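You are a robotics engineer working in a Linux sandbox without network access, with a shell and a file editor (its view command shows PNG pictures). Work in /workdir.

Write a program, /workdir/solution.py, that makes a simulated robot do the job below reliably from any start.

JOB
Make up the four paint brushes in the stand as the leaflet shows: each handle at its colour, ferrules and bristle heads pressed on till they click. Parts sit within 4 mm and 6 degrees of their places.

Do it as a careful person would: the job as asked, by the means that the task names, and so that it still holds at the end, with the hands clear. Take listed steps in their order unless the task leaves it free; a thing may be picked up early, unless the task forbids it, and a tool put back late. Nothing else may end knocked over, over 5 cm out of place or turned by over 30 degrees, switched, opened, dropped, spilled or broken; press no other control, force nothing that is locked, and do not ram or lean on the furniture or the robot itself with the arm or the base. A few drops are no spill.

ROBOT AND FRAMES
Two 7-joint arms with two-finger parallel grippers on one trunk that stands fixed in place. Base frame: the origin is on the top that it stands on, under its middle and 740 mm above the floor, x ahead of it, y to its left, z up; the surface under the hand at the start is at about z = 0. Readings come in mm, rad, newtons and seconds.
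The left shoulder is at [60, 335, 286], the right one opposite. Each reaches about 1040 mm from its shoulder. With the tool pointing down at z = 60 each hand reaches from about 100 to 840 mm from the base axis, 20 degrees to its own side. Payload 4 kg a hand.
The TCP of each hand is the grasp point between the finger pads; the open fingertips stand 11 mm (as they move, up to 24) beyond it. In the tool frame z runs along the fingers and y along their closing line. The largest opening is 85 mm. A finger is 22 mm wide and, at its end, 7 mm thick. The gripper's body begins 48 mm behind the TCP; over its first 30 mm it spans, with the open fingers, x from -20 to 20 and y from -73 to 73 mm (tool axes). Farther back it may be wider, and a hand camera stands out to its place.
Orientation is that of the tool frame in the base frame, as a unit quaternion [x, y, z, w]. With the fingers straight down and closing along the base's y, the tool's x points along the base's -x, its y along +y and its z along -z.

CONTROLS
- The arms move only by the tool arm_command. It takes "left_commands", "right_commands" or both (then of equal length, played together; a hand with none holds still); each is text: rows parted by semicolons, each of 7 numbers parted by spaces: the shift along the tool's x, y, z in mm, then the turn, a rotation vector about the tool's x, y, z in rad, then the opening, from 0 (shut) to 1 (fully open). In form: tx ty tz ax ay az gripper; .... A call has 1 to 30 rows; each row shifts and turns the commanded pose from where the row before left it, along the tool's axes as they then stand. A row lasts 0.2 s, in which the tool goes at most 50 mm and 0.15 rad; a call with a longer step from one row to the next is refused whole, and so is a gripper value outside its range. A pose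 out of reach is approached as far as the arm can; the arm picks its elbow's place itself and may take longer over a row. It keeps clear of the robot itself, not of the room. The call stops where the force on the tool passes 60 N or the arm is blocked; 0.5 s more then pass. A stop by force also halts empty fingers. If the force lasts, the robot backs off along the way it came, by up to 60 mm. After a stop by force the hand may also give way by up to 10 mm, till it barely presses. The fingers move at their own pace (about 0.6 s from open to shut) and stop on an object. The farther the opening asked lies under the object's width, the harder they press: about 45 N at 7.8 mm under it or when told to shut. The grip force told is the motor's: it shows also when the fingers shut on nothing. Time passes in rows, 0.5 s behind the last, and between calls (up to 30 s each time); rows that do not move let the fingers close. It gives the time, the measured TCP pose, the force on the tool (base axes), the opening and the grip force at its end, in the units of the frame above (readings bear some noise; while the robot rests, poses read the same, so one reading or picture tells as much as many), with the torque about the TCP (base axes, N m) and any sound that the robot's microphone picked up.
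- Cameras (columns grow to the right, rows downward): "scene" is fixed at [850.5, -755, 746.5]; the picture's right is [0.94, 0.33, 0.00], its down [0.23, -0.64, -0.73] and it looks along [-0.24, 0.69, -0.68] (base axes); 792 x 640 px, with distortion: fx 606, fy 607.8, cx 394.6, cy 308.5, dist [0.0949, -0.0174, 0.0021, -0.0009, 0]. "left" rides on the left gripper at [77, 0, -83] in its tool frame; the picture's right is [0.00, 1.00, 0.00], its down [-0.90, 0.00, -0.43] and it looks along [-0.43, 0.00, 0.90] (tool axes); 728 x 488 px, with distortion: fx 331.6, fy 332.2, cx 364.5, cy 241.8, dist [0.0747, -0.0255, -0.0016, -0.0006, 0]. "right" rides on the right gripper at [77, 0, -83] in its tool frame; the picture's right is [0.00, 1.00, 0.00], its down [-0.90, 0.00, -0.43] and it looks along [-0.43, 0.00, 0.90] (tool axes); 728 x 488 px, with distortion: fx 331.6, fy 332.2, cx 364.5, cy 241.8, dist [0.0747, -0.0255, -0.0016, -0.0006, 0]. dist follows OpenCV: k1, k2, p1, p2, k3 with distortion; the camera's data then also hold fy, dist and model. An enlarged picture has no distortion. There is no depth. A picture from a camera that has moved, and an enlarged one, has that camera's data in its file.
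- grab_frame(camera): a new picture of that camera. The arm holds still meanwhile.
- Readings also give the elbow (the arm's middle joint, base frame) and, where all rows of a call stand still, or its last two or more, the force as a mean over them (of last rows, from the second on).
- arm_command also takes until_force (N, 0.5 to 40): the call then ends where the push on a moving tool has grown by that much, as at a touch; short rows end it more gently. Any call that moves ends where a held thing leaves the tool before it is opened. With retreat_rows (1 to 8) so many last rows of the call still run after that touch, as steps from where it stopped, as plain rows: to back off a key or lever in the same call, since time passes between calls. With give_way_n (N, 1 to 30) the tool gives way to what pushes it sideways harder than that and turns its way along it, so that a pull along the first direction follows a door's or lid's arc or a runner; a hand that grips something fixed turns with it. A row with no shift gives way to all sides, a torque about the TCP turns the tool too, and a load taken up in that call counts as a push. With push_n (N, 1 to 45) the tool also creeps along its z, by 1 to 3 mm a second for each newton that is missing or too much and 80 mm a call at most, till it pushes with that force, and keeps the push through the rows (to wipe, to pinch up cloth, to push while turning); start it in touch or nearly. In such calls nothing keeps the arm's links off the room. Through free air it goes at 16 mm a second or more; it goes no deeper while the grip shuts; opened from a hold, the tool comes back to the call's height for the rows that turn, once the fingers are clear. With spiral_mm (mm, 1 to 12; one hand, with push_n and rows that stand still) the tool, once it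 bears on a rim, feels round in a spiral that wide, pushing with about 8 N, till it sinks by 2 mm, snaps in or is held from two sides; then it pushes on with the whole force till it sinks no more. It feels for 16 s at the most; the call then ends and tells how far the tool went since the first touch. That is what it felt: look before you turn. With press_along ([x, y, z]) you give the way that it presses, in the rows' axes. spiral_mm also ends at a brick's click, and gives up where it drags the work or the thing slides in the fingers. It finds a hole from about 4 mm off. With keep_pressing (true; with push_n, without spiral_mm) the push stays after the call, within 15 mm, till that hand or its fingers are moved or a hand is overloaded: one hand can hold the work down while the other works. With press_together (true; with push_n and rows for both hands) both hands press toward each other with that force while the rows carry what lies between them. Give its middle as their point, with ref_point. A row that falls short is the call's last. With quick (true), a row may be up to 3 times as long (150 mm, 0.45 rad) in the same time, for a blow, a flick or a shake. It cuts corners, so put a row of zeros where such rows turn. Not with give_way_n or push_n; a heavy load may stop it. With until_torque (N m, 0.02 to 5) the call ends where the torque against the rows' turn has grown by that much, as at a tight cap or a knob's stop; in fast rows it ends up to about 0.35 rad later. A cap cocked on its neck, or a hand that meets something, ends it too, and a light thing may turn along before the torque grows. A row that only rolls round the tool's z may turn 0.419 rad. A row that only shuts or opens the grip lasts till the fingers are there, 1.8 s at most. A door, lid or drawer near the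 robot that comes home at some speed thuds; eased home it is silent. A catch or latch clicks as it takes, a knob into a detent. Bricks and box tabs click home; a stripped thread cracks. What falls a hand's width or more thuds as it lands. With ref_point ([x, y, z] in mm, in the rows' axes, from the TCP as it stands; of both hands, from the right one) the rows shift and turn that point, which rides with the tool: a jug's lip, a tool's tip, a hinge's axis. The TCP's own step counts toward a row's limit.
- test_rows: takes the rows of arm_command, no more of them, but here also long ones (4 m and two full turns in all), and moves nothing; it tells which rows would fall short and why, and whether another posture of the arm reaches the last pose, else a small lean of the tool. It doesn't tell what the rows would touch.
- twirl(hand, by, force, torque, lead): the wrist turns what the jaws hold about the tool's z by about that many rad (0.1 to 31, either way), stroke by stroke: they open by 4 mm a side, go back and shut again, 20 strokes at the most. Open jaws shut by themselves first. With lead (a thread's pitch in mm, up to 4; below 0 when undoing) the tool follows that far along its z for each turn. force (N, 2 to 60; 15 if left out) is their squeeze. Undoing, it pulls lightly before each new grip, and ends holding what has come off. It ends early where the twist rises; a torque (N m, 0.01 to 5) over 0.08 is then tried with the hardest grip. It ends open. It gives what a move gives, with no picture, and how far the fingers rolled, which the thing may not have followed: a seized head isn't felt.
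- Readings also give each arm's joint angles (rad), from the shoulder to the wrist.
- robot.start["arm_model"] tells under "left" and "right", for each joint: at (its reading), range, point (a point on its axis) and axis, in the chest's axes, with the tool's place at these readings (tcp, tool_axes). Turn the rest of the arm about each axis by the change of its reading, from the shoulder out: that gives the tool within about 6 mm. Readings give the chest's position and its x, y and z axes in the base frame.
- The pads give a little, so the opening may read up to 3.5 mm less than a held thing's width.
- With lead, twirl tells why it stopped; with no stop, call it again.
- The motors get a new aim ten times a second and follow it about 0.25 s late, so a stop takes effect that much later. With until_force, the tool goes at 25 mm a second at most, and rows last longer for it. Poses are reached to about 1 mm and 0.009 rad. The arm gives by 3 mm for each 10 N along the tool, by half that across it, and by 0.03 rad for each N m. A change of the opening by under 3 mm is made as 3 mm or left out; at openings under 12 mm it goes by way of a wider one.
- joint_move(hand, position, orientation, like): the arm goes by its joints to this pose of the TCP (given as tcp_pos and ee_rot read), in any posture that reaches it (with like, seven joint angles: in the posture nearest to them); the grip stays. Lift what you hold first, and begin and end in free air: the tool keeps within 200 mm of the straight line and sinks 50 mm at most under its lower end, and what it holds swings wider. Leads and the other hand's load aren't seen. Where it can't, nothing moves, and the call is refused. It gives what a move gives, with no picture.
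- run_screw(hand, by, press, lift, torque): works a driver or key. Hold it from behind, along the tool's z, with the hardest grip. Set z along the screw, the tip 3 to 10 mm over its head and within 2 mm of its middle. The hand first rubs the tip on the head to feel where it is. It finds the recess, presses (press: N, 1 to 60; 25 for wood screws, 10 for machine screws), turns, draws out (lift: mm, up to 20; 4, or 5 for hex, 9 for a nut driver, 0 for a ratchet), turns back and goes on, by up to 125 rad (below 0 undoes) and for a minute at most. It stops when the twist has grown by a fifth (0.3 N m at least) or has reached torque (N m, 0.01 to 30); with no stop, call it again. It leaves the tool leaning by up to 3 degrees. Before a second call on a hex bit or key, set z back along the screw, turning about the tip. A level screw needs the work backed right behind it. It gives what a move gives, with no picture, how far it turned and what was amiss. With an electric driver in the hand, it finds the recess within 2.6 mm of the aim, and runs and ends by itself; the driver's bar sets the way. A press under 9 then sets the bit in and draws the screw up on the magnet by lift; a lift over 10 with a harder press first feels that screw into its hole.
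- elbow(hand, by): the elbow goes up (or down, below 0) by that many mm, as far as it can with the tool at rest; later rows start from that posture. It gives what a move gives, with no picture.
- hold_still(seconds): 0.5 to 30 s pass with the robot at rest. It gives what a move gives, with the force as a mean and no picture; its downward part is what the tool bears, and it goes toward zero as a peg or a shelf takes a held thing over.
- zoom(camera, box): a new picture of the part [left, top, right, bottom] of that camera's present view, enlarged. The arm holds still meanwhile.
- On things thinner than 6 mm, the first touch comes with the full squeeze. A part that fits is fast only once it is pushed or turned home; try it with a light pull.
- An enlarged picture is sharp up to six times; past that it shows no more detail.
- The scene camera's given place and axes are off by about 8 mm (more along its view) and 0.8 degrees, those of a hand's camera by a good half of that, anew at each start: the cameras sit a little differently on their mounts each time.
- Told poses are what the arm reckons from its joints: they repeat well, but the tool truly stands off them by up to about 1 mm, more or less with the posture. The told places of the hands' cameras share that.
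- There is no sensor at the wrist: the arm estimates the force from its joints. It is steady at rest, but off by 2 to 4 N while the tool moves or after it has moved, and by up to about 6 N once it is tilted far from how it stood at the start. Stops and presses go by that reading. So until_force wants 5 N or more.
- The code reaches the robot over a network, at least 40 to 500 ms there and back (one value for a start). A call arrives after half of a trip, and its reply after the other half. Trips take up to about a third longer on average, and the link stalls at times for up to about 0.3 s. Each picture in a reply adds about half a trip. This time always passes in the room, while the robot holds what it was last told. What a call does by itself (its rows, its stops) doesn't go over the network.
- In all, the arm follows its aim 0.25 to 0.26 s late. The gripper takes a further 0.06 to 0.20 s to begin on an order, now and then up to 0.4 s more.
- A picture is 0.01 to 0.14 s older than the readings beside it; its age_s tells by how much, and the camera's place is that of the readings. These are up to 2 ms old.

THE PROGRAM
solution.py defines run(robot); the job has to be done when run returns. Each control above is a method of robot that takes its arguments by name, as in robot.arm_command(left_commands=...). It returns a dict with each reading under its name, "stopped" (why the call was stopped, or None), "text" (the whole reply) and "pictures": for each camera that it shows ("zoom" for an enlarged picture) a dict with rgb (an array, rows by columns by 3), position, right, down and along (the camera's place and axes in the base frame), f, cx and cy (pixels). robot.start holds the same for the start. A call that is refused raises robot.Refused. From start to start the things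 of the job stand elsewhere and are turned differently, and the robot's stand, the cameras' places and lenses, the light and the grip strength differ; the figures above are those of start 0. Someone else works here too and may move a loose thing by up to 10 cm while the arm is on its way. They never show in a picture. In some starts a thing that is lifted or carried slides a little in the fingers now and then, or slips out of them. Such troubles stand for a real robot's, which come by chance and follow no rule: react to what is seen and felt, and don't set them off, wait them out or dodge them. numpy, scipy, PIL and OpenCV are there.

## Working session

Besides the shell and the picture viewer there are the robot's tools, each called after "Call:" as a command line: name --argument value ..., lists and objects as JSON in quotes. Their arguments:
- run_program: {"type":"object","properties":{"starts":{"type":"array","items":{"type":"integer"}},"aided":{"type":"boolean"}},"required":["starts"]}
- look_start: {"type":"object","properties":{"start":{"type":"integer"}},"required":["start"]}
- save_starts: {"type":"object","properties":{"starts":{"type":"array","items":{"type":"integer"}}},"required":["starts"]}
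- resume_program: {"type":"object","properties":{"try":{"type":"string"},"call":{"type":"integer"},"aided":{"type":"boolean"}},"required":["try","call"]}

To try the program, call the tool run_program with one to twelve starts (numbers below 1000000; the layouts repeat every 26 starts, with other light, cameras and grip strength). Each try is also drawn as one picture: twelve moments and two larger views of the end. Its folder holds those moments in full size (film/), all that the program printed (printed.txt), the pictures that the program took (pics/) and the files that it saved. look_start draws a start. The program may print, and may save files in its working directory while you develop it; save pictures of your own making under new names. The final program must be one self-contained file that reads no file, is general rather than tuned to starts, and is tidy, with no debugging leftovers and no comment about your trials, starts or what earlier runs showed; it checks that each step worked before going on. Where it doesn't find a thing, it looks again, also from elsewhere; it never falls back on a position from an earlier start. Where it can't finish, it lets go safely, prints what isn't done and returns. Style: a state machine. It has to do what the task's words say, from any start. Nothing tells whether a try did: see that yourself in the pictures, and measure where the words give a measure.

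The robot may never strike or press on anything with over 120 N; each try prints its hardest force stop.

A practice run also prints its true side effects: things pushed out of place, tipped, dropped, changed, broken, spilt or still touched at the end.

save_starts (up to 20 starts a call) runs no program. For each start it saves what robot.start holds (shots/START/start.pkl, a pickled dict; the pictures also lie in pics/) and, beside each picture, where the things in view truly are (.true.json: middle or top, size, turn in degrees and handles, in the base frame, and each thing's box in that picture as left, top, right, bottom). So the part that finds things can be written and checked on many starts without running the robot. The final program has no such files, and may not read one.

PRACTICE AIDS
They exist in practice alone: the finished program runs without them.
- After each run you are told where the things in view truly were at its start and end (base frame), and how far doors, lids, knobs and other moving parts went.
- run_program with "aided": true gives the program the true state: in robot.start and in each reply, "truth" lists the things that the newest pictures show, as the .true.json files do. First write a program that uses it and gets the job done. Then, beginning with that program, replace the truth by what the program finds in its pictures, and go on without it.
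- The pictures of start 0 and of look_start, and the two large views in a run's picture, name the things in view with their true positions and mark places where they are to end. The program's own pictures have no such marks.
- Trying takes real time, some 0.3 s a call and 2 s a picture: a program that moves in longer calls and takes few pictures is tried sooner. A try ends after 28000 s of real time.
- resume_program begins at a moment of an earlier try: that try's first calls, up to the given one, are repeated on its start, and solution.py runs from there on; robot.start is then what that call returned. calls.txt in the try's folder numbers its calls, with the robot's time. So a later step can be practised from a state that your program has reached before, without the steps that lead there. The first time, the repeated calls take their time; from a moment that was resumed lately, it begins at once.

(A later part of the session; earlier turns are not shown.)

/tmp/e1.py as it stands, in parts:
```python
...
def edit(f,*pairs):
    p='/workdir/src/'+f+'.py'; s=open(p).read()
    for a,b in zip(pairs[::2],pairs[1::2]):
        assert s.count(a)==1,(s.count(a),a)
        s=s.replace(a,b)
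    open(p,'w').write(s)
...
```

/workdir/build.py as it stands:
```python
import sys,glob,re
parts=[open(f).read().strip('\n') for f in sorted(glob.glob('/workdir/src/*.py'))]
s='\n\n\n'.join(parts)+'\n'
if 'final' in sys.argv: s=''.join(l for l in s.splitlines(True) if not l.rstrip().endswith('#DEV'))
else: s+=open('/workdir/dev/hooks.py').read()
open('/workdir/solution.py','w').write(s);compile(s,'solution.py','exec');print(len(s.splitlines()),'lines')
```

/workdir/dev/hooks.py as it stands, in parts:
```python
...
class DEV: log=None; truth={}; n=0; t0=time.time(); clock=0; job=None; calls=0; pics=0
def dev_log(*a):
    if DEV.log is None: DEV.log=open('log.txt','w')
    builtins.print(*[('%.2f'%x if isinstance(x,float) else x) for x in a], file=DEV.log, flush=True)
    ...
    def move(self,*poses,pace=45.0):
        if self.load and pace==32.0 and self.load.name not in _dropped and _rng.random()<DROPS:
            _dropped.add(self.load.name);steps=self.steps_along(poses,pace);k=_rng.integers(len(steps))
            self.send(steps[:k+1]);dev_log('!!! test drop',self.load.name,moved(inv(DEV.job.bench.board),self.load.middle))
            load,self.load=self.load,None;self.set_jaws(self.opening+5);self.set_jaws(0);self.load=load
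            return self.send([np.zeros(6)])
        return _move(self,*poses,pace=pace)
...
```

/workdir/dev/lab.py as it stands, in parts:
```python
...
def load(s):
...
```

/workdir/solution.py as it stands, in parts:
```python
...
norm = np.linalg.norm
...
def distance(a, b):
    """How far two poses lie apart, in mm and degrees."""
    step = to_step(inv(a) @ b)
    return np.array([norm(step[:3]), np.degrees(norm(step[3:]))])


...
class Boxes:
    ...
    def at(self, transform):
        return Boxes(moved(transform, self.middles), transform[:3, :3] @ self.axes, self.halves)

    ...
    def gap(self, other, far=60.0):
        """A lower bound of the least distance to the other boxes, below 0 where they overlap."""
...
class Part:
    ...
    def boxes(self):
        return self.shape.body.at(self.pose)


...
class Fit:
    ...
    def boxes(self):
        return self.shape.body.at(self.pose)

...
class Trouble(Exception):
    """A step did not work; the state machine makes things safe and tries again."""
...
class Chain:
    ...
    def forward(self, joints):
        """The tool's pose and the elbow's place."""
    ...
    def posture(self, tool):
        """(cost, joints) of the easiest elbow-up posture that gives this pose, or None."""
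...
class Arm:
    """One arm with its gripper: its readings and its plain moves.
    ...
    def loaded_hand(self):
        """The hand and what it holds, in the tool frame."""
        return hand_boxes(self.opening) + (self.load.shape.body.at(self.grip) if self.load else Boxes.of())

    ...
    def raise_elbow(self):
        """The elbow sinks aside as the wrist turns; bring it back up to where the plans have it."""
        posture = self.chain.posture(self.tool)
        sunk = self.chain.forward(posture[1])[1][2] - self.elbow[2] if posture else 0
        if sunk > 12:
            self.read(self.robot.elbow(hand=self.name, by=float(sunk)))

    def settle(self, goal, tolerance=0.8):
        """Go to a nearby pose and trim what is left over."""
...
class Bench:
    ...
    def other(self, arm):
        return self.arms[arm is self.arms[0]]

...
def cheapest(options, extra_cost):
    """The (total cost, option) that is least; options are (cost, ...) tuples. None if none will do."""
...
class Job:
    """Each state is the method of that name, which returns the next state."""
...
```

```bash
cd /workdir && cat dev/hooks.py; ls runs | tail -20
```

```text
# ---- development hooks
import time, pickle, builtins, os, resource
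cv2.setNumThreads(1)
np.set_printoptions(precision=1, suppress=True, linewidth=200)
class DEV: log=None; truth={}; n=0; t0=time.time(); clock=0; job=None; calls=0; pics=0
def dev_log(*a):
    if DEV.log is None: DEV.log=open('log.txt','w')
    builtins.print(*[('%.2f'%x if isinstance(x,float) else x) for x in a], file=DEV.log, flush=True)
def print(*a):
    dev_log('!!!', *a); builtins.print(*a)
def dev_state(job, state):
    DEV.job=job
    dev_log('==', state.name, job.part and job.part.name, job.arm and job.arm.name, 'real %d cpu %d clock %d call %d rss %d'%(time.time()-DEV.t0, time.process_time(), DEV.clock, DEV.calls, resource.getrusage(0).ru_maxrss/1024))
def dev_reply(arm, r):
    DEV.clock=r.get('clock',0); DEV.calls+=r is not arm.robot.start
    extra=[l[:170] for l in r['text'].split('\n') if l and not l.startswith(('left_','right_','chest','clock')) and 'joints allow' not in l and 'as much as was asked' not in l and not l.startswith('stops so far')]
    with open('trace.txt','a') as f: builtins.print(DEV.calls,arm.name[0],arm.tool[:3,3],'z',np.round(arm.tool[:3,2],2).tolist(),'F',arm.force,'w',arm.opening,'q',np.round(arm.joints,2).tolist(),file=f)
    if extra and r is not arm.robot.start: dev_log('   >', arm.name[0], *extra)
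def dev_picture(camera, r):
    DEV.calls+=1; DEV.pics+=1
    th=r.get('truth') or []
    for t in th: DEV.truth[t['name']]=[u for u in th if u['name']==t['name']]
def dev_draw(view,shape,T,crop=300):
    im=view.rgb[...,::-1].copy()
    e=visible_edges(shape,T,view)[0]
    a=view.project(moved(T,e['middle']-e['half']*.5))[0];b=view.project(moved(T,e['middle']+e['half']*.5))[0]
    for p,q in zip(a,b): cv2.line(im,tuple((p*16).round().astype(int)),tuple((q*16).round().astype(int)),(0,255,0),1,cv2.LINE_AA,4)
    return cv2.resize(im,(im.shape[1]*480//im.shape[0],480),interpolation=cv2.INTER_AREA)
def dev_fit(tag, part, f, views):
    DEV.n+=1; err=''
    name=part.name if part else 'brush stand'
    c=moved(f.pose,Z*(f.shape.height/2 if part else 40))
    ts=[t for k,v in DEV.truth.items() for t in v if all(w in k for w in name.split()[-2:])]
    B=DEV.job.bench.board
    if ts:
        t=min(ts,key=lambda t:norm(c-t['centre']));err='err %s tilt %.1f/%s'%((c-t['centre'])@B[:3,:3],np.degrees(np.arccos(np.clip(f.pose[2,2],-1,1))),t.get('tilt'))
    dev_log('   fit %d'%DEV.n, tag, name, 'merit %.2f share %.2f firm %.2f col %.2f seen %d'%(f.merit,f.share,f.firmness,f.colour,f.seen), 'at',moved(inv(B),c), err, 'g%.1f'%part.grooves if part and part.kind is FERRULE else '')
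    os.makedirs('fits',exist_ok=True)
    if tag!='found' and views:
        cv2.imwrite('fits/%03d_%s.jpg'%(DEV.n,tag),np.hstack([dev_draw(v,f.shape,f.pose) for v in views[:3]]))
    pickle.dump(dict(tag=tag,name=name,pose=f.pose,guess=part and part.pose,B=B,stand=DEV.job.bench.stand,truth=ts,
        arms={a.name:(a.tool,a.joints,a.opening,a.grip,a.load and a.load.name) for a in DEV.job.bench.arms},
        parts=[(p.name,p.pose,p.seated) for p in DEV.job.bench.parts],
        views=[dict(n=v.serial,f=v.f,c=v.centre,pose=v.pose,bl=(v.blockers.middles,v.blockers.axes,v.blockers.halves),tint=v.tint,doubt=v.doubt) for v in views]),open('fits/%03d.pkl'%DEV.n,'wb'))
DROPS=0
if DROPS:
    _move=Arm.move;_rng=np.random.default_rng(int(time.time()*1e3)%100000+os.getpid());_dropped=set()
    def move(self,*poses,pace=45.0):
        if self.load and pace==32.0 and self.load.name not in _dropped and _rng.random()<DROPS:
            _dropped.add(self.load.name);steps=self.steps_along(poses,pace);k=_rng.integers(len(steps))
            self.send(steps[:k+1]);dev_log('!!! test drop',self.load.name,moved(inv(DEV.job.bench.board),self.load.middle))
            load,self.load=self.load,None;self.set_jaws(self.opening+5);self.set_jaws(0);self.load=load
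            return self.send([np.zeros(6)])
        return _move(self,*poses,pace=pace)
    Arm.move=move
FAULTS=0
if FAULTS:
    _insert=Job.insert;_seen={}
    def insert(self):
        k=_seen[self.part.name]=_seen.get(self.part.name,0)+1;n=list(_seen).index(self.part.name)
        if n==0 and k==1: dev_log('!!! test handback');self.misses=6;return State.CARRY
        if n==3: dev_log('!!! test giveup');self.troubles=99;return State.CARRY
        return _insert(self)
    Job.insert=insert
FAULTS2=0
if FAULTS2:
    _insert=Job.insert;_press=Job.press;_seen={};_skipped=set();_r=np.random.default_rng(os.getpid())
    def insert(self):
        k=_seen[self.part.name]=_seen.get(self.part.name,0)+1;n=list(_seen).index(self.part.name)
        if n in (1,5,10) and k<=3:
            e=_r.choice((-1,1))*(7 if n==1 else 3.2);dev_log('!!! test offset',e);b=self.bench;n0=[0]
            def seat_of(p): n0[0]+=1;return Bench.seat_of(b,p)@shift(0,e*(n0[0]==1),0)
            b.seat_of=seat_of
        return _insert(self)
    def press(self):
        n=list(_seen).index(self.part.name)
        if n in (6,9,12) and n not in _skipped: _skipped.add(n);dev_log('!!! test nopress',self.arm.clicked);return State.LET_GO
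        return _press(self)
    Job.insert=insert;Job.press=press
NEAR=0
if NEAR:
    _carry=Job.carry;_tried=set();_q=np.random.default_rng(os.getpid())
    def carry(self):
        p,a,b=self.part,self.arm,self.bench
        if p.name not in _tried and not _tried.add(p.name) and _q.random()<NEAR*(1.6 if p.kind is HANDLE else 1):
            for _ in range(60):
                R=inv(b.board)@p.pose;R[:3,3]=0;ax=R[:3,2] if abs(R[2,2])<.7 else R[:3,0]
                T=b.board@shift(_q.choice((-1,1,1))*_q.uniform(38,62),_q.uniform(-130,130),_q.uniform(60,110))@turn(Z,_q.choice((-90,90))+_q.normal()*8-np.degrees(np.arctan2(ax[1],ax[0])))@R@shift(z=-p.shape.height/2)
                if self.planner.effort(a,a.carrying(T))<2 and a.loaded_hand().at(a.carrying(T)).gap(b.obstacles(p))>8:
                    try: self.reach(a,a.carrying(T))
                    except NoWay: continue
                    dev_log('!!! test drop',p.name,moved(inv(b.board),p.middle))
                    a.load=None;a.set_jaws(a.opening+6);a.set_jaws(a.opening+1);a.move(shift(z=40)@a.tool);a.set_jaws(0);a.load=p;a.send([np.zeros(6)])
        return _carry(self)
    Job.carry=carry
SLIDES=0
if SLIDES:
    _take=Arm.take;_s=np.random.default_rng(os.getpid());_slid=set()
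    def take(self,part,width):
        if part.name in _slid or part.seated or not is_top_hold(inv(part.pose)@self.tool) or _s.random()>SLIDES: return _take(self,part,width)
        _slid.add(part.name);over=part.kind.length-moved(inv(part.pose)@self.tool,tip_reach(width)*Z)[2]
        s=over-_s.uniform(6,max(7,over*.5));T=self.tool
        self.settle(shift(*part.pose[:3,2]*s)@T);self.set_jaws(0)
        dev_log('!!! test slide',part.name,s,self.opening)
        self.load,self.grip=part,squared(part.shape,inv(T)@part.pose)
    Arm.take=take
FAULTS3=0
if FAULTS3:
    _approach=Job.approach;_align=Job.align;_sd=Job.set_down
    def approach(self):
        for a in self.bench.arms: a.wary=True
        return _approach(self)
    def align(self):
        if sum(p.seated for p in self.bench.parts)==5: dev_log('!!! test giveup');self.troubles=99;return State.CARRY
        return _align(self)
    def set_down(self):
        if self.given_up: dev_log('!!! test giveup again');self.troubles=99;return State.CARRY
        return _sd(self)
    Job.approach=approach;Job.align=align;Job.set_down=set_down
SWINGS=0
if SWINGS:
    _take=Arm.take;_s=np.random.default_rng(os.getpid());_slid=set()
    def take(self,part,width):
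        if part.name in _slid or part.seated or not is_top_hold(inv(part.pose)@self.tool) or DEV.job.bench.other(self).load or _s.random()>SWINGS: return _take(self,part,width)
        _slid.add(part.name);T=self.tool;b=DEV.job.bench
        for k in range(20):
            a=_s.choice((-1,1))*_s.uniform(40,60);L=part.kind.length
            G=part.pose@shift(np.sign(a)*(part.width/2-9),0,L-10)@turn(Y,a)@pose((inv(part.pose)@T)[:3,:3])@shift(z=-tip_reach(width))
            if DEV.job.planner.effort(self,T,G)<3 and hand_boxes(30).at(G).gap(b.obstacles(part))>5: break
        else: return _take(self,part,width)
        self.move(shift(z=35)@T);self.settle(G,2);self.set_jaws(0)
        dev_log('!!! test swing',part.name,a,self.opening)
        self.move(shift(z=70)@G);self.move(shift(z=110)@T)
        self.load,self.grip=part,squared(part.shape,inv(T)@part.pose)
    Arm.take=take
BERTH=0
if BERTH:
    _choose=Job.choose
    def choose(self):
        self.planner.berth=WIDE_BERTH
        return _choose(self)
    Job.choose=choose
SIGHT=0
if SIGHT:
    _verify=Job.verify;_fc=Job.final_check
    def _sight(self):
        b=self.bench;s=b.sighting(b.scene,100)
        dev_log('!!! sight',s and distance(s[2].pose,b.stand),s and (inv(b.stand)@levelled(s[2].pose))[:3,3],s and distance(levelled(s[2].pose),b.stand))
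    def verify(self):
        if sum(p.seated for p in self.bench.parts)%4==1: _sight(self)
        return _verify(self)
    def final_check(self):
        self.park_both();_sight(self);return _fc(self)
    Job.verify=verify;Job.final_check=final_check
RESUME=0
if RESUME:
    _cal=Job.calibrate;_fs=Job.find_stand
    def _mark(self):
        for p in self.bench.parts:
            if p.name not in RESUME: p.pose,p.seated,p.home=self.bench.place_of(p),True,True
    def find_stand(self):
        s=_fs(self);_mark(self);return s
    def calibrate(self):
        s=_cal(self);_mark(self);return s
    Job.find_stand=find_stand;Job.calibrate=calibrate
    def run(robot):
        for n in ('left','right','scene'): robot.start['pictures'][n]=robot.grab_frame(camera=n)['pictures'][n]
        Job(robot).run()
CUT=0
if CUT:
    _ds=dev_state
    class Cut(BaseException): pass
    def dev_state(job,state):
        _ds(job,state)
        if DEV.calls>CUT: raise Cut()
    _travel=Job.travel
    def travel(self,arm,goal):
        p=arm.chain.posture(goal);dev_log('   travel',arm.name,DEV.calls,goal[:3,3],p and np.round(p[1],2).tolist())
        pickle.dump((arm.name,goal,[(a.tool,a.joints,a.opening,a.grip,a.load and a.load.name) for a in self.bench.arms]),open('fits/t%03d.pkl'%DEV.calls,'wb')) if os.path.isdir('fits') else 0
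        return _travel(self,arm,goal)
    Job.travel=travel
    def run(robot):
        try: Job(robot).run()
        except Cut: pass
039_start1080
040_start1080
041_start1080
042_start78
042_start79
042_start80
042_start81
042_start82
042_start83
042_start84
042_start85
042_start86
042_start87
042_start88
042_start89
043_start89
044_start89
045_start89
046_start89
047_start89
```

```bash
cd /workdir && sed -n 70,125p runs/042_start89/calls.txt | cut -c1-220; cat runs/042_start89/printed.txt | uniq -c; for d in runs/04[4-7]_start89; do cat $d/printed.txt; done; cat src/e_bench.py
```

```text
70 182.9 s arm_command
71 185.2 s arm_command
72 185.6 s zoom
73 186.1 s zoom
74 188.0 s arm_command
75 189.2 s arm_command
76 190.4 s arm_command
77 192.6 s arm_command
78 194.0 s arm_command
79 195.7 s arm_command
80 197.5 s arm_command
81 201.9 s arm_command
82 204.3 s arm_command
83 206.6 s arm_command
84 208.3 s elbow
85 210.4 s arm_command
86 213.0 s elbow
87 213.4 s zoom
88 213.9 s zoom
89 215.5 s arm_command
90 218.1 s arm_command
91 219.4 s arm_command
92 220.8 s arm_command
93 222.6 s arm_command
94 226.0 s arm_command
95 229.9 s arm_command
96 231.1 s elbow
97 232.8 s hold_still
98 233.8 s arm_command
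99 234.9 s elbow
100 236.6 s hold_still
101 237.7 s arm_command
102 238.8 s elbow
103 240.5 s hold_still
104 241.6 s arm_command
105 242.7 s elbow
106 244.3 s hold_still
107 245.5 s arm_command
108 246.6 s elbow
109 248.3 s hold_still
110 249.5 s arm_command
111 250.6 s elbow
112 252.3 s hold_still
113 254.0 s arm_command
114 255.3 s arm_command
115 256.5 s elbow
116 258.2 s hold_still
117 259.8 s arm_command
118 260.9 s elbow
119 262.5 s hold_still
120 264.1 s arm_command
121 265.2 s elbow
122 266.9 s hold_still
123 297.9 s arm_command
124 299.1 s elbow
125 300.8 s hold_still
      6 ALIGN: the right arm fell short
      3 HAND_OVER: the right arm fell short
     11 SET_DOWN: the right arm fell short
      5 HAND_OVER: the right arm fell short
      1 All four brushes are made up.
left [436.4, 282.2, 385.5] [0.636, 0.752, -0.109, 0.13] [0.229, 0.115, 0.442, 1.548, -0.391, 1.508, -1.497] [111.0, 324.2, 703.1] 38.8
right [429.4, -184.0, 159.4] [0.904, -0.179, 0.076, -0.382] [2.349, -0.524, 2.464, 2.358, -1.203, 0.501, 0.937] [216.7, -466.0, 651.9] 16.7
["left joints allow a turn about the tool's z of: [4.538, -1.571]"]
left [436.6, 281.8, 385.2] [0.637, 0.752, -0.11, 0.13] [0.229, 0.117, 0.442, 1.548, -0.393, 1.508, -1.497] [112.0, 324.2, 703.1] 38.8
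right [494.4, 9.9, 252.1] [0.932, 0.327, -0.051, -0.147] [3.061, -1.037, 1.667, 1.189, 0.759, 1.546, -0.452] [418.7, -346.0, 504.9] 16.7
['right hand out of reach, approached as far as the arm can: row 1']
left [464.9, -98.8, 90.8] [0.767, 0.515, -0.317, 0.214] [0.456, 0.902, 0.042, 1.52, -1.04, 1.007, -0.89] [359.0, 189.2, 546.1] 27.0
right [353.8, -195.2, 280.8] [0.86, -0.38, -0.064, -0.333] [1.438, -0.332, 1.408, 2.231, -0.466, 0.845, -0.55] [52.7, -461.0, 685.9] 30.8
["right joints allow a turn about the tool's z of: [2.793, -5.76]"]
left [464.7, -98.7, 90.6] [0.767, 0.514, -0.318, 0.214] [0.456, 0.902, 0.042, 1.522, -1.04, 1.007, -0.89] [359.0, 189.2, 546.1] 27.0
right [354.2, -195.4, 281.8] [0.86, -0.381, -0.064, -0.333] [1.267, -0.143, 1.41, 2.227, -0.672, 0.991, -0.293] [53.7, -384.0, 702.9] 30.8
[]

# ---------------------------------------------------------------- what is known of the bench

HALF_ROLL = turn(Z, 180)


class Bench:
    """The arms, the cameras and where everything was last seen.

    leaflet is the room to leave for the leaflet, in the board's frame: wherever it may be, until it is located.
    """

    def __init__(self, robot):
        self.arms = [Arm(robot, "left"), Arm(robot, "right")]
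        self.scene = Camera(robot, "scene")
        self.cameras = [arm.camera for arm in self.arms] + [self.scene]
        self.parts = make_parts()
        self.board = self.stand = None
        self.leaflet = LEAFLET_ZONE
        self.calibrated = False

    def other(self, arm):
        return self.arms[arm is self.arms[0]]

    def loose_parts(self):
        return [part for part in self.parts if not part.seated and all(arm.load is not part for arm in self.arms)]

    def due_parts(self):
        """The parts that the leaflet's present step still needs."""
        wanted = [part for part in self.parts if not part.seated and not part.skipped]
        return [part for part in wanted if part.kind is wanted[0].kind]

    def place_of(self, part):
        """Where the part belongs when its brush stands straight."""
        return self.stand @ shift(0, SOCKETS[part.colour] + part.offset, part.level) @ turn(Z, 90)

    def seat_of(self, part):
        """Where the part sits home as its carrier now stands."""
        return part.carrier.pose @ shift(part.offset, 0, part.kind.seat) if part.carrier else self.place_of(part)

    def seat_gap(self, part):
        return (inv(self.seat_of(part)) @ part.pose)[2, 3]

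    def supports(self):
        return (TABLE + BOARD + RACK).at(self.board) + STAND.body.at(self.stand)

    def fixtures(self):
        """What the arms' links must clear; until the stand is found, that is anything low."""
        if self.board is None:
            return MAST + Boxes.of((120, 1100, -900, 900, 0, 280))
        return MAST + (self.leaflet + WALLS).at(self.board) + self.supports()

    def part_boxes(self, *but):
        return Boxes.union(part.boxes() for part in self.parts if part.pose is not None and part not in but)

    def brush_boxes(self):
        return Boxes.union(part.boxes() for part in self.parts if part.seated)

    def obstacles(self, *but):
        """What a hand must clear, the other arm and the given parts aside."""
        return self.fixtures() + ARM_FEET + self.part_boxes(*but)

    def ground(self, points):
        boxes = self.supports()
        local = np.einsum("pbi,bij->pbj", points[:, None] - boxes.middles, boxes.axes)
        over = (np.abs(local[..., :2]) < boxes.halves[:, :2]).all(2)
        return (over * (points[:, 2:] - local[..., 2] + boxes.halves[:, 2])).max(1)

    def on_table(self, points):
        front, along, _ = moved(inv(self.board), points).T
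        return (front > -190) & (front < 270) & (np.abs(along) < 600)

    def patch(self, front, along, half_depth, half_length):
        """A flat region of the board."""
        slab = Boxes.of((-half_depth, half_depth, -half_length, half_length, BOARD_TOP, 30))
        return slab.at(self.board @ shift(front, along))

    def joint_region(self, part):
        """The region round a held part's lower end and what it goes onto."""
        if part.carrier:
            return Boxes.of((-part.carrier.shape.width / 2, part.carrier.shape.width / 2, -9, 9, -25, 20)).at(
                self.place_of(part) @ shift(-part.offset)).grown(10) + part.boxes().grown(10)
        return Boxes.of((-90, 90, -30, 30, 30, 50)).at(self.place_of(part)) + part.boxes().grown(8)

    def look(self, camera, region=None, doubt=0.01, bare=False):
        """One camera's view of a region, given as boxes; if bare, only the arms count as in the way."""
        blockers = Boxes.union(arm.own_blockers() if arm is camera.arm else arm.boxes() for arm in self.arms)
        if self.calibrated and not bare:
            blockers += (RACK.grown(-0.7) + self.leaflet).at(self.board) + STAND.core.at(self.stand)
        return camera.look(blockers, region and region.corners(4), doubt)

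    def meeting_views(self, giver):
        """Views of a load from both hands, the taker's trusted most; the scene's too if they see it edge-on."""
        region = giver.load.boxes().grown(14)
        views = [self.look(self.other(giver).camera, region, 0.2), self.look(giver.camera, region, 0.9)]
        if abs(giver.grip[1, 1]) > 0.9:
            views.append(self.look(self.scene, region.grown(40), 0.9))
        return [view for view in views if view]

    def views(self, region, arm=None, count=2):
        """Views of a region: the working arm's, which is trusted most, and those of other cameras."""
        views = []
        for camera in sorted(self.cameras, key=lambda camera: (camera.arm is not arm, camera.arm is not None)):
            if len(views) < count and (view := self.look(camera, region, 0.2 if arm and camera.arm is arm else 0.9)):
                views.append(view)
        return views

    def balance(self, camera, view):
        """Learn from a new view how the board looks to its camera, and take that cast out of the view."""
        spots = moved(self.board, list(itertools.product((-75, 65, 90), range(-200, 201, 20), [BOARD_TOP])))
        spots, old_tint = spots[view.shows(spots)], camera.tint
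        if len(spots):
            camera.board_colours.extend(view.sample(view.project(spots)[0], 2) + old_tint)
            view.colours += np.float32(old_tint - camera.tint)

    def sighting(self, camera, margin):
        """(camera, view, fit) of the stand, sought within a margin round its known place; or None."""
        view = self.look(camera, STAND.body.at(self.stand).grown(margin), bare=True)
        if view and not self.calibrated:
            self.balance(camera, view)
        found = view and sight_stand(view)
        return found and (camera, view, found)

    def calibrate_hands(self, sightings):
        self.stand, errors = solve_mounts(sightings, levelled(sightings[0][2].pose))
        self.board = self.stand
        for camera, error in errors.items():
            camera.error = camera.error @ error

    def calibrate_scene(self):
        """Make the scene camera see the stand where the hands' cameras do: roughly, then by the whole board."""
        def correct(camera, view, found):
            camera.error = camera.error @ inv(view.pose) @ self.stand @ inv(found.pose) @ view.pose

        if not (sighting := self.sighting(self.scene, 80)):
            raise Trouble("the stand does not show from the scene camera")
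        correct(*sighting)
        regions = STAND.body.at(self.stand).grown(25), self.patch(65, 230, 200, 230), self.patch(65, -230, 200, 230)
        views = [view for region in regions if (view := self.look(self.scene, region, bare=True))]
        for view in views:
            self.balance(self.scene, view)
        found = fit(STAND, self.stand, views, spread(12, 1), 8, STAND_TOP)
        dev_fit("scene", None, found, views)  #DEV
        if found.outline < 0.55:
            raise Trouble("the scene camera does not see the stand where the hands' cameras do")
        correct(self.scene, views[0], found)
        self.calibrated = True

    def locate_leaflet(self):
        view = self.look(self.scene, LEAFLET_ZONE.at(self.board).grown(40), bare=True)
        if found := view and sight_leaflet(view, self.board):
            self.leaflet = found.boxes().at(inv(self.board))
            dev_fit("leaflet", None, found, [view])  #DEV

    def forget(self, part):
        part.pose, part.seated, part.home = None, False, False

    def past_others(self, views, *parts):
        """The views with all parts but these counted as in the way."""
        return [view.behind(self.part_boxes(*parts).grown(-0.8)) for view in views]

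    def note_grooves(self, part, views):
        """Turn a ferrule's pose over if its grooves show at the other end."""
        if part.kind is FERRULE:
            part.grooves += groove_sign(part.shape, part.pose, views)
            if part.grooves < 0:
                part.pose, part.grooves = part.pose @ shift(z=part.shape.height) @ turn(Y, 180), -part.grooves

    def track(self, part, views, reach=7):
        """Renew a loose part's pose, or forget it if it is no longer there; a weak fit will do to confirm it."""
        views = self.past_others(views, part)
        found = fit_resting(part.shape, part.pose, views, self.ground, reach)
        dev_fit("track", part, found, views)  #DEV
        needed = POOR_MERIT if (distance(part.pose, found.pose) < (4, 3)).all() else FAIR_MERIT
        there = (found.merit > needed or found.outline > 0.52) and found.boxes().gap(self.part_boxes(part)) > -6
        part.pose = found.pose if there else None
        if there:
            self.note_grooves(part, views)
        return there

    def refresh(self, views):
        """Check the loose parts that the views show well, and search for those that are missing."""
        for part in self.loose_parts():
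            if part.pose is not None:
                clear = [view for view in self.past_others(views, part)
                         if view.shows(part.boxes().grown(-2).corners(3)).mean() > 0.7]
                if clear and fit(part.shape, part.pose, clear, spread(0.7, 1), 3).merit < FAIR_MERIT + 0.05:
                    self.track(part, views)
        missing = [part for part in self.loose_parts() if part.pose is None]
        for found in search([part.shape for part in missing], views, self.ground, self.on_table, self.part_boxes()):
            part = next(part for part in missing if part.shape is found.shape and part.pose is None)
            part.pose, part.grooves = found.pose, 0.1
            dev_fit("found", part, found, views)  #DEV
            self.note_grooves(part, self.past_others(views, part))

    def look_round(self, arm):
        """See what lies on the board round a hand, without moving."""
        front, along, _ = moved(inv(self.board), arm.tool[:3, 3])
        views = self.look(arm.camera, doubt=0.5), self.look(self.scene, self.patch(front, along, 170, 170), 0.9)
        self.refresh([view for view in views if view])

    def look_in_place(self, part):
        """See whether a lost part has dropped into its own place."""
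        guess = self.place_of(part) @ shift(z=part.kind.entered / 2)
        views = self.past_others(self.views(part.shape.body.at(guess).grown(14), count=3), part)
        found = fit(part.shape, guess, views, spread((1, 1, 4), 2.5), 8, pivot_z=45 - part.level)
        dev_fit("inplace", part, found, views)  #DEV
        if found.merit > FAIR_MERIT:
            part.pose, part.seated = found.pose, True

    def measure_grip(self, arm, views):
        """Renew where the load sits in the fingers, where it may have slid or swung; returns whether it showed."""
        part = arm.load
        views, grip = self.past_others(views, part), squared(part.shape, arm.grip)
        pads = shift(z=tip_reach(arm.opening) - 7)
        closing = np.abs(grip[1, :3]) > 0.7
        slack = spread(np.where(closing, 0.4, 3.0), np.where(closing, 4.0, 0.6))
        pivot_z = (inv(grip) @ pads)[2, 3]
        changes = [(abs(angle), pads @ turn(Y, angle) @ inv(pads)) for angle in np.linspace(-52.5, 52.5, 15)]
        changes += [(15, shift(x, 0, z)) for x, z in ((9, 0), (-9, 0), (0, 9), (0, -9))]
        changes += [(15, shift(*slide * unit(arm.down * (1, 0, 1)))) for slide in np.arange(LONGEST_SLIDE, 12, -6)]
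        fits = []
        for size in sorted({size for size, _ in changes}):
            fits += [fit(part.shape, arm.tool @ change @ grip, views, slack, 8, pivot_z)
                     for its_size, change in changes if its_size == size]
            best = max(fits, key=lambda found: found.share - distance(found.pose, arm.tool @ grip).max() / 500)
            if best.share > 0.6:
                break
        dev_fit("grip", part, best, views)  #DEV
        if best.merit < part.kind.least_merit - 0.02 * min(len(part.failures), 4):
            return False
        part.pose = best.pose
        self.note_grooves(part, views)
        arm.grip = inv(arm.tool) @ part.pose
        return True

    def measure_seated(self, part, views):
        """Renew the poses of a brush's parts from this one; the brush can lean in its socket."""
        found = fit(part.shape, self.place_of(part), self.past_others(views, part), spread(0.7, (1.5, 1.5, 2.5)), 8,
                    pivot_z=45 - part.level)
        dev_fit("seated", part, found, self.past_others(views, part))  #DEV
        if found.merit < POOR_MERIT:
            return False
        lean = found.pose @ inv(self.place_of(part))
        for mate in self.parts:
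            if mate.seated and mate.colour == part.colour:
                mate.pose = lean @ self.place_of(mate)
        return True

    def measure_carrier(self, part, views):
        """Renew the pose of what a part goes onto; if it is not there, look for the stand again."""
        if part.carrier and self.measure_seated(part.carrier, views):
            return
        if not part.carrier:
            found = fit(STAND, self.stand, self.past_others(views), spread(0.7, 0.1), 2.5, STAND_TOP)
            dev_fit("stand", None, found, self.past_others(views))  #DEV
            if found.firmness > 0.5:
                return
        self.follow_stand()

    def follow_stand(self):
        """See whether the stand has been moved; if so, its brushes went with it."""
        sighting = self.sighting(self.scene, 100)
        if not sighting or (distance(sighting[2].pose, self.stand) < (3, 1)).all():
            return False
        change = levelled(sighting[2].pose) @ inv(self.stand)
        self.stand = change @ self.stand
        for mate in self.parts:
            if mate.seated:
                mate.pose = change @ mate.pose
        return True
```

```bash
cd /workdir && head -7 /tmp/e1.py > /tmp/e90.py && cat >> /tmp/e90.py <<'EOF'
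edit('g_machine',
'''    def travel(self, arm, goal):
        if (distance(arm.tool, goal) < (12, 6)).all():
            return arm.settle(goal)
        tools, joints = self.planner.route(arm, goal), arm.chain.posture(goal)[1]
        arm.parked = False
        for stretch in np.array_split(tools, 1 + int(abs(joints[6] - arm.joints[6]) / 1.5)):
            arm.move(*stretch, pace=32.0 if arm.load else 45.0)
            arm.raise_elbow()
        if (distance(arm.tool, goal) > (8, 3)).any() and not arm.take_posture(goal, joints):
            raise Trouble(f"the {arm.name} arm fell short")
''',
'''    def follow_route(self, arm, goal):
        tools, joints = self.planner.route(arm, goal), arm.chain.posture(goal)[1]
        arm.parked = False
        for stretch in np.array_split(tools, 1 + int(abs(joints[6] - arm.joints[6]) / 1.5)):
            arm.move(*stretch, pace=32.0 if arm.load else 45.0)
            arm.raise_elbow()

    def travel(self, arm, goal):
        """Go to a pose in free air. A shoulder that swings over on the way would jam, so it is turned back."""
        if (distance(arm.tool, goal) < (12, 6)).all():
            return arm.settle(goal)
        self.follow_route(arm, goal)
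        if arm.chain.flipped(arm.joints) and (upright := self.planner.upright(arm)):
            self.follow_route(arm, upright[0])
            arm.take_posture(*upright)
            self.follow_route(arm, goal)
        if (distance(arm.tool, goal) > (8, 3)).any() and not arm.take_posture(goal, arm.chain.posture(goal)[1]):
            raise Trouble(f"the {arm.name} arm fell short")
''')
edit('d_arm',
'''    @staticmethod
    def unflipped(joints):
        """The same posture, with the shoulder's angles on their usual side."""
        if abs(joints[2]) < np.pi / 2:
            return joints
''',
'''    @staticmethod
    def flipped(joints):
        return abs(joints[2]) > np.pi / 2

    def unflipped(self, joints):
        """The same posture, with the shoulder's angles on their usual side."""
        if not self.flipped(joints):
            return joints
''')
edit('f_planner',
'''    def route(self, arm, goal):
''',
'''    def upright(self, arm):
        """(tool, joints) nearby with the upper arm all but upright, where the shoulder can turn in place; or None."""
        chain, joints = arm.chain, arm.chain.unflipped(arm.joints)
        obstacles = self.bench.obstacles(arm.load) + self.bench.other(arm).boxes()
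        heading = joints[0] + joints[2] * chain.signs[0] * chain.signs[2]
        postures = [np.r_[heading + aside, 0.08, 0, bend, joints[4], wrist, joints[6]] for aside in (0, -0.4, 0.4)
                    for bend in (1.5, 1.8, 2.1) for wrist in (0.7, 1.1, 1.5)]

        def effort(tool, _):
            return self.effort(arm, tool) if arm.loaded_hand().at(tool).gap(obstacles, 100) > 80 else np.inf

        best = cheapest([(norm(posture - joints), chain.forward(posture)[0], posture) for posture in postures], effort)
        return best and best[1:]

    def route(self, arm, goal):
''')
EOF
python /tmp/e90.py && cat >> dev/hooks.py <<'EOF'
FLIP=0
if FLIP:
    _travel2=Job.travel;_f=np.random.default_rng(os.getpid());_tp=Arm.take_posture
    def take_posture(self,goal,joints):
        q=self.joints;ok=_tp(self,goal,joints)
        dev_log('!!! posture',self.name,ok,np.round(q,2).tolist(),'->',np.round(self.joints,2).tolist(),distance(goal,self.tool),goal[:3,3]);return ok
    def travel(self,arm,goal):
        if self.bench.calibrated and _f.random()<FLIP and distance(arm.tool,goal)[0]>100 and (u:=self.planner.upright(arm)):
            q=u[1].copy();s=_f.choice((-1,1));h=q[0];q[0]=s*2.4+h/2;q[2]=s*2.4-h/2;q[1]=-.08
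            try:
                self.follow_route(arm,u[0]);dev_log('!!! test flip',arm.load and arm.load.name);arm.take_posture(arm.chain.forward(q)[0],q)
            except NoWay: dev_log('!!! test flip noway')
        r=_travel2(self,arm,goal)
        if arm.chain.flipped(arm.joints): dev_log('!!! STILL FLIPPED',arm.joints)
        return r
    Job.travel=travel;Arm.take_posture=take_posture
EOF
python build.py && sed -i 's/^FLIP=0/FLIP=0.3/; s/^CUT=0/CUT=330/' solution.py && grep -n "^FLIP\|^CUT" solution.py
```

```text
2624 lines
2593:CUT=330
2609:FLIP=0.3
```

Call:
run_program --starts '[89,78,84,81]' --aided true

```text
start 89: the program ran to its end; ended at 767 s after 338 calls; force stops 0; side effects: br ferrule wide is still touched; picture: runs/048_start89/film.png
truly, at the start (base frame, mm): blue brush handle middle [217.0, -181.0, 17.0], turned 45.0 degrees; orange brush handle middle [291.0, -107.0, 17.0], turned 45.0 degrees; yellow brush handle middle [652.0, 253.0, 17.0], turned 45.0 degrees; red brush handle middle [715.0, 317.0, 17.0], turned 45.0 degrees; double tin ferrule middle [281.0, -332.0, 18.0], turned 148.0 degrees; twin bristle head middle [631.0, -46.0, 15.0], turned 127.0 degrees; twin bristle head middle [623.0, 92.0, 15.0], turned 59.0 degrees; wide tin ferrule middle [423.0, -221.0, 18.0], turned 57.0 degrees; wide bristle head middle [713.0, 101.0, 44.0], turned 45.0 degrees; medium tin ferrule middle [533.0, -170.0, 18.0], turned -113.0 degrees; medium bristle head middle [774.0, 162.0, 44.0], turned 45.0 degrees; narrow tin ferrule middle [583.0, -85.0, 18.0], turned -85.0 degrees; narrow bristle head middle [822.0, 209.0, 44.0], turned 45.0 degrees; brush leaflet middle [366.0, 340.0, 133.0], turned 50.0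 degrees; brush stand middle [472.0, 72.0, 40.0], turned 45.0 degrees; brush job board middle [508.0, 37.0, 9.0], turned 45.0 degrees
truly, at the end (base frame, mm): blue brush handle middle [384.0, -16.0, 102.0], turned -135.0 degrees; orange brush handle middle [456.0, 55.0, 102.0], turned -135.0 degrees; yellow brush handle middle [515.0, 115.0, 102.0], turned -135.0 degrees; red brush handle middle [563.0, 163.0, 102.0], turned -135.0 degrees; double tin ferrule middle [281.0, -332.0, 18.0], turned 148.0 degrees; twin bristle head middle [631.0, -46.0, 15.0], turned 127.0 degrees; twin bristle head middle [623.0, 92.0, 15.0], turned 59.0 degrees; wide tin ferrule middle [457.0, 57.0, 185.0], turned -135.0 degrees; wide bristle head middle [714.0, 101.0, 44.0], turned 45.0 degrees; medium tin ferrule middle [515.0, 115.0, 185.0], turned 45.0 degrees; medium bristle head middle [774.0, 162.0, 44.0], turned 45.0 degrees; narrow tin ferrule middle [583.0, -85.0, 18.0], turned -85.0 degrees; narrow bristle head middle [822.0, 210.0, 44.0], turned 45.0 degrees; brush stand middle [473.0, 72.0, 40.0], turned 45.0 degrees; brush job board middle [508.0, 37.0, 9.0], turned 45.0 degrees; brush leaflet middle [366.0, 340.0, 133.0], turned 50.0 degrees

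start 78: the program ran to its end; ended at 688 s after 346 calls; force stops 0; side effects: none; picture: runs/048_start78/film.png
truly, at the start (base frame, mm): blue brush handle middle [482.0, -375.0, 17.0], turned 90.0 degrees; orange brush handle middle [482.0, -270.0, 17.0], turned 90.0 degrees; yellow brush handle middle [481.0, 240.0, 17.0], turned 90.0 degrees; red brush handle middle [481.0, 330.0, 17.0], turned 90.0 degrees; double tin ferrule middle [680.0, -425.0, 18.0], turned 9.0 degrees; twin bristle head middle [633.0, 30.0, 44.0], turned 90.0 degrees; twin bristle head middle [703.0, 48.0, 14.0], turned 103.0 degrees; wide tin ferrule middle [648.0, -223.0, 18.0], turned 157.0 degrees; wide bristle head middle [633.0, 176.0, 44.0], turned 90.0 degrees; medium tin ferrule middle [573.0, -183.0, 18.0], turned 140.0 degrees; medium bristle head middle [633.0, 262.0, 44.0], turned 90.0 degrees; narrow tin ferrule middle [613.0, -41.0, 18.0], turned 174.0 degrees; narrow bristle head middle [633.0, 330.0, 44.0], turned 90.0 degrees; brush leaflet middle [200.0, -47.0, 133.0], turned 82.0 degrees; brush stand middle [483.0, -15.0, 40.0], turned 90.0 degrees; brush job board middle [533.0, -15.0, 9.0], turned 90.0 degrees
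truly, at the end (base frame, mm): blue brush handle middle [483.0, -140.0, 102.0], turned -90.0 degrees; orange brush handle middle [483.0, -40.0, 102.0], turned -90.0 degrees; yellow brush handle middle [483.0, 45.0, 102.0], turned -90.0 degrees; red brush handle middle [483.0, 114.0, 102.0], turned -90.0 degrees; double tin ferrule middle [680.0, -425.0, 18.0], turned 9.0 degrees; twin bristle head middle [633.0, 30.0, 44.0], turned 90.0 degrees; twin bristle head middle [703.0, 48.0, 14.0], turned 102.0 degrees; wide tin ferrule middle [483.0, -40.0, 185.0], turned 90.0 degrees; wide bristle head middle [633.0, 176.0, 44.0], turned 90.0 degrees; medium tin ferrule middle [483.0, 45.0, 185.0], turned 90.0 degrees; medium bristle head middle [633.0, 262.0, 44.0], turned 90.0 degrees; narrow tin ferrule middle [613.0, -41.0, 18.0], turned 174.0 degrees; narrow bristle head middle [633.0, 330.0, 44.0], turned 90.0 degrees; brush job board middle [533.0, -15.0, 9.0], turned 90.0 degrees; brush stand middle [483.0, -15.0, 40.0], turned 90.0 degrees; brush leaflet middle [200.0, -47.0, 133.0], turned 82.0 degrees

start 84: the program ran to its end; ended at 724 s after 337 calls; force stops 0; side effects: br ferrule wide is still touched; picture: runs/048_start84/film.png
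truly, at the start (base frame, mm): blue brush handle middle [712.0, -243.0, 17.0], turned 135.0 degrees; orange brush handle middle [637.0, -169.0, 17.0], turned 135.0 degrees; yellow brush handle middle [277.0, 192.0, 17.0], turned 135.0 degrees; red brush handle middle [213.0, 256.0, 17.0], turned 135.0 degrees; double tin ferrule middle [840.0, -76.0, 18.0], turned 52.0 degrees; twin bristle head middle [533.0, 150.0, 44.0], turned 135.0 degrees; twin bristle head middle [480.0, 270.0, 15.0], turned 24.0 degrees; wide tin ferrule middle [769.0, -45.0, 18.0], turned 22.0 degrees; wide bristle head middle [429.0, 254.0, 44.0], turned 135.0 degrees; medium tin ferrule middle [744.0, 38.0, 16.0], turned 137.0 degrees; medium bristle head middle [368.0, 315.0, 44.0], turned 135.0 degrees; narrow tin ferrule middle [668.0, 74.0, 18.0], turned 45.0 degrees; narrow bristle head middle [321.0, 362.0, 44.0], turned 135.0 degrees; brush stand middle [458.0, 13.0, 40.0], turned 135.0 degrees; brush leaflet middle [308.0, -234.0, 133.0], turned 139.0 degrees; brush job board middle [494.0, 48.0, 9.0], turned 135.0 degrees
truly, at the end (base frame, mm): blue brush handle middle [546.0, -76.0, 102.0], turned -45.0 degrees; orange brush handle middle [476.0, -5.0, 102.0], turned -45.0 degrees; yellow brush handle middle [415.0, 55.0, 102.0], turned -45.0 degrees; red brush handle middle [367.0, 103.0, 102.0], turned 135.0 degrees; double tin ferrule middle [840.0, -76.0, 18.0], turned 52.0 degrees; twin bristle head middle [533.0, 150.0, 44.0], turned 135.0 degrees; twin bristle head middle [480.0, 270.0, 15.0], turned 24.0 degrees; wide tin ferrule middle [650.0, -134.0, 65.0], turned 158.0 degrees; wide bristle head middle [429.0, 254.0, 44.0], turned 135.0 degrees; medium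 tin ferrule middle [744.0, 39.0, 16.0], turned 136.0 degrees; medium bristle head middle [368.0, 315.0, 44.0], turned 135.0 degrees; narrow tin ferrule middle [367.0, 103.0, 185.0], turned 135.0 degrees; narrow bristle head middle [321.0, 362.0, 44.0], turned 135.0 degrees; brush stand middle [458.0, 13.0, 40.0], turned 135.0 degrees; brush job board middle [494.0, 48.0, 9.0], turned 135.0 degrees; brush leaflet middle [308.0, -234.0, 133.0], turned 139.0 degrees
HAND_OVER: the red handle slipped out of the right hand

start 81: the program ran to its end; ended at 713 s after 334 calls; force stops 0; side effects: br ferrule wide is still touched; picture: runs/048_start81/film.png
truly, at the start (base frame, mm): blue brush handle middle [482.0, -375.0, 17.0], turned 90.0 degrees; orange brush handle middle [482.0, -270.0, 17.0], turned 90.0 degrees; yellow brush handle middle [481.0, 240.0, 17.0], turned 90.0 degrees; red brush handle middle [481.0, 330.0, 17.0], turned 90.0 degrees; double tin ferrule middle [622.0, -424.0, 18.0], turned 73.0 degrees; twin bristle head middle [692.0, 44.0, 15.0], turned 16.0 degrees; twin bristle head middle [702.0, 128.0, 14.0], turned -38.0 degrees; wide tin ferrule middle [614.0, -251.0, 18.0], turned 167.0 degrees; wide bristle head middle [633.0, 176.0, 44.0], turned 90.0 degrees; medium tin ferrule middle [597.0, -146.0, 18.0], turned -85.0 degrees; medium bristle head middle [633.0, 262.0, 44.0], turned 90.0 degrees; narrow tin ferrule middle [678.0, -104.0, 18.0], turned -2.0 degrees; narrow bristle head middle [633.0, 330.0, 44.0], turned 90.0 degrees; brush stand middle [483.0, -15.0, 40.0], turned 90.0 degrees; brush job board middle [533.0, -15.0, 9.0], turned 90.0 degrees; brush leaflet middle [192.0, 21.0, 133.0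], turned 89.0 degrees
truly, at the end (base frame, mm): blue brush handle middle [483.0, -140.0, 102.0], turned 90.0 degrees; orange brush handle middle [483.0, -40.0, 102.0], turned -90.0 degrees; yellow brush handle middle [483.0, 45.0, 102.0], turned -90.0 degrees; red brush handle middle [483.0, 113.0, 102.0], turned -90.0 degrees; double tin ferrule middle [622.0, -424.0, 18.0], turned 73.0 degrees; twin bristle head middle [692.0, 44.0, 15.0], turned 16.0 degrees; twin bristle head middle [702.0, 128.0, 14.0], turned -38.0 degrees; wide tin ferrule middle [624.0, -255.0, 52.0], turned 162.0 degrees; wide bristle head middle [633.0, 176.0, 44.0], turned 90.0 degrees; medium tin ferrule middle [483.0, 45.0, 185.0], turned 90.0 degrees; medium bristle head middle [633.0, 262.0, 44.0], turned 90.0 degrees; narrow tin ferrule middle [678.0, -104.0, 18.0], turned -2.0 degrees; narrow bristle head middle [633.0, 330.0, 44.0], turned 90.0 degrees; brush job board middle [533.0, -15.0, 9.0], turned 90.0 degrees; brush stand middle [483.0, -15.0, 40.0], turned 90.0 degrees; brush leaflet middle [192.0, 21.0, 133.0], turned 89.0 degrees
HAND_OVER: the blue handle slipped out of the right hand
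```

```bash
cd /workdir && for s in 89 78 84 81; do echo == $s; grep -c "test flip" runs/048_start$s/log.txt; grep "STILL\|noway\|False" runs/048_start$s/log.txt | grep '!!!' | cut -c1-220; done; grep '!!!' runs/048_start89/log.txt | cut -c1-200 | head -50
```

```text
== 89
11
!!! posture right False [0.24, 0.08, 0.05, 1.5, -1.08, 1.11, 0.27] -> [0.24, 0.08, 0.05, 1.5, -1.08, 1.11, 0.27] [39.6  2.9] [469.4  37.8 563. ]
!!! posture right False [-0.67, 0.08, -0.09, 2.1, -0.92, 1.49, 1.36] -> [-0.67, 0.08, -0.09, 2.1, -0.92, 1.49, 1.36] [22.3  2. ] [ 380.4 -224.3  370.2]
!!! posture left False [-0.31, 0.08, -0.09, 1.5, 0.16, 1.1, 0.69] -> [-0.31, 0.08, -0.09, 1.5, 0.16, 1.1, 0.69] [35.2  4. ] [517.7 449.3 443.1]
!!! posture right False [-0.04, 0.09, -0.29, 1.48, -0.43, 1.09, -0.33] -> [-0.04, 0.09, -0.29, 1.48, -0.43, 1.09, -0.33] [31.8  2.8] [491.3 -73.9 456.9]
!!! posture right False [0.52, 0.08, 0.27, 1.51, -0.18, 0.7, -0.56] -> [0.52, 0.08, 0.27, 1.51, -0.18, 0.7, -0.56] [19.6  4.3] [ 616.4 -144.9  521.6]
== 78
12
!!! posture left False [0.59, 0.08, 0.12, 1.8, -0.33, 0.7, 0.1] -> [0.59, 0.08, 0.12, 1.8, -0.33, 0.7, 0.1] [25.4  2.1] [459.2  25.1 359.4]
!!! posture right False [-0.35, 0.09, -0.35, 1.48, -0.71, 0.68, 0.25] -> [-0.35, 0.09, -0.35, 1.48, -0.71, 0.68, 0.25] [39.9  3.4] [ 636.  -172.7  565.3]
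!!! posture right False [0.3, 0.08, 0.12, 1.79, -0.32, 0.72, 0.39] -> [0.3, 0.08, 0.12, 1.79, -0.32, 0.72, 0.39] [22.9  3.5] [ 543.8 -161.   372.8]
!!! posture right False [-0.44, 0.1, -0.31, 1.49, 0.19, 0.71, 0.9] -> [-0.44, 0.1, -0.31, 1.49, 0.19, 0.71, 0.9] [13.4  3.2] [ 636.6 -438.2  511. ]
== 84
7
!!! posture left False [0.01, 0.09, -0.24, 1.49, -0.79, 1.08, 0.29] -> [0.01, 0.09, -0.24, 1.49, -0.79, 1.08, 0.29] [25.9  3.9] [489.4  16.8 539.9]
== 81
13
!!! posture right False [0.13, 0.09, -0.13, 1.48, -1.0, 1.09, 0.44] -> [0.13, 0.09, -0.13, 1.48, -1.0, 1.09, 0.44] [27.8  4. ] [475.4  19.5 584.6]
!!! posture left False [-0.05, 0.08, -0.06, 1.8, 0.05, 0.7, -0.04] -> [-0.05, 0.08, -0.06, 1.8, 0.05, 0.7, -0.04] [29.7  3.4] [548.2 307.6 357.8]
!!! test flip None
!!! posture left True [0.24, 0.08, 0.35, 1.5, -0.5, 1.52, -1.03] -> [-2.28, -0.11, -2.16, 1.49, -0.51, 1.52, -1.03] [0.2 0.3] [428.5 187.7 427.6]
!!! posture left True [-2.35, -0.11, -2.51, 1.49, -0.4, 1.55, 0.93] -> [0.25, 0.08, -0.05, 1.5, -0.33, 1.5, 0.8] [0.5 0.3] [380.1 123.  410.7]
!!! test flip None
!!! posture left True [-0.2, 0.08, -0.11, 1.5, -0.74, 1.09, -1.05] -> [-0.38, 0.09, -0.31, 1.48, -0.77, 1.08, -1.07] [0.3 0.4] [567.2 179.7 519. ]
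!!! test flip yellow handle
!!! posture right False [0.24, 0.08, 0.05, 1.5, -1.08, 1.11, 0.27] -> [0.24, 0.08, 0.05, 1.5, -1.08, 1.11, 0.27] [39.6  2.9] [469.4  37.8 563. ]
!!! test flip blue handle
!!! posture right False [-0.67, 0.08, -0.09, 2.1, -0.92, 1.49, 1.36] -> [-0.67, 0.08, -0.09, 2.1, -0.92, 1.49, 1.36] [22.3  2. ] [ 380.4 -224.3  370.2]
!!! test flip None
!!! posture left True [0.35, 0.08, 0.15, 1.51, -0.39, 1.5, -1.51] -> [-0.14, 0.09, -0.37, 1.46, -0.4, 1.5, -1.54] [0.3 0.2] [398.6 130.1 432.3]
!!! test flip red handle
!!! posture left False [-0.31, 0.08, -0.09, 1.5, 0.16, 1.1, 0.69] -> [-0.31, 0.08, -0.09, 1.5, 0.16, 1.1, 0.69] [35.2  4. ] [517.7 449.3 443.1]
!!! test flip None
!!! posture left True [-0.29, 0.08, 0.0, 1.49, -0.7, 1.51, -1.38] -> [-0.47, 0.09, -0.19, 1.48, -0.74, 1.48, -1.38] [0.7 0.3] [478.8 236.4 481.3]
!!! test flip red handle
!!! posture right False [-0.04, 0.09, -0.29, 1.48, -0.43, 1.09, -0.33] -> [-0.04, 0.09, -0.29, 1.48, -0.43, 1.09, -0.33] [31.8  2.8] [491.3 -73.9 456.9]
!!! test flip None
!!! posture right True [0.41, 0.08, -0.08, 1.5, 0.16, 1.1, -0.08] -> [-2.02, -0.09, -2.48, 1.5, 0.13, 1.1, -0.04] [0.4 0.2] [ 490.  -119.5  434. ]
!!! posture right True [-2.13, -0.1, -2.57, 1.49, -0.43, 0.74, -0.29] -> [0.5, 0.08, -0.09, 1.5, -0.2, 0.7, -0.5] [0.2 0.1] [521.7  28.4 505.5]
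!!! test flip medium ferrule
!!! posture right False [0.52, 0.08, 0.27, 1.51, -0.18, 0.7, -0.56] -> [0.52, 0.08, 0.27, 1.51, -0.18, 0.7, -0.56] [19.6  4.3] [ 616.4 -144.9  521.6]
!!! test flip None
!!! posture right True [0.16, 0.08, 0.01, 1.8, -0.26, 1.5, -2.25] -> [-2.15, -0.09, -2.29, 1.8, -0.27, 1.5, -2.23] [0.3 0.2] [ 296.5 -189.5  318.7]
!!! posture right True [-2.33, -0.11, -2.59, 1.78, -0.1, 1.52, -2.09] -> [0.35, 0.08, -0.03, 1.8, -0.07, 1.5, -2.21] [0.6 0.2] [ 292.7 -211.3  309.7]
```

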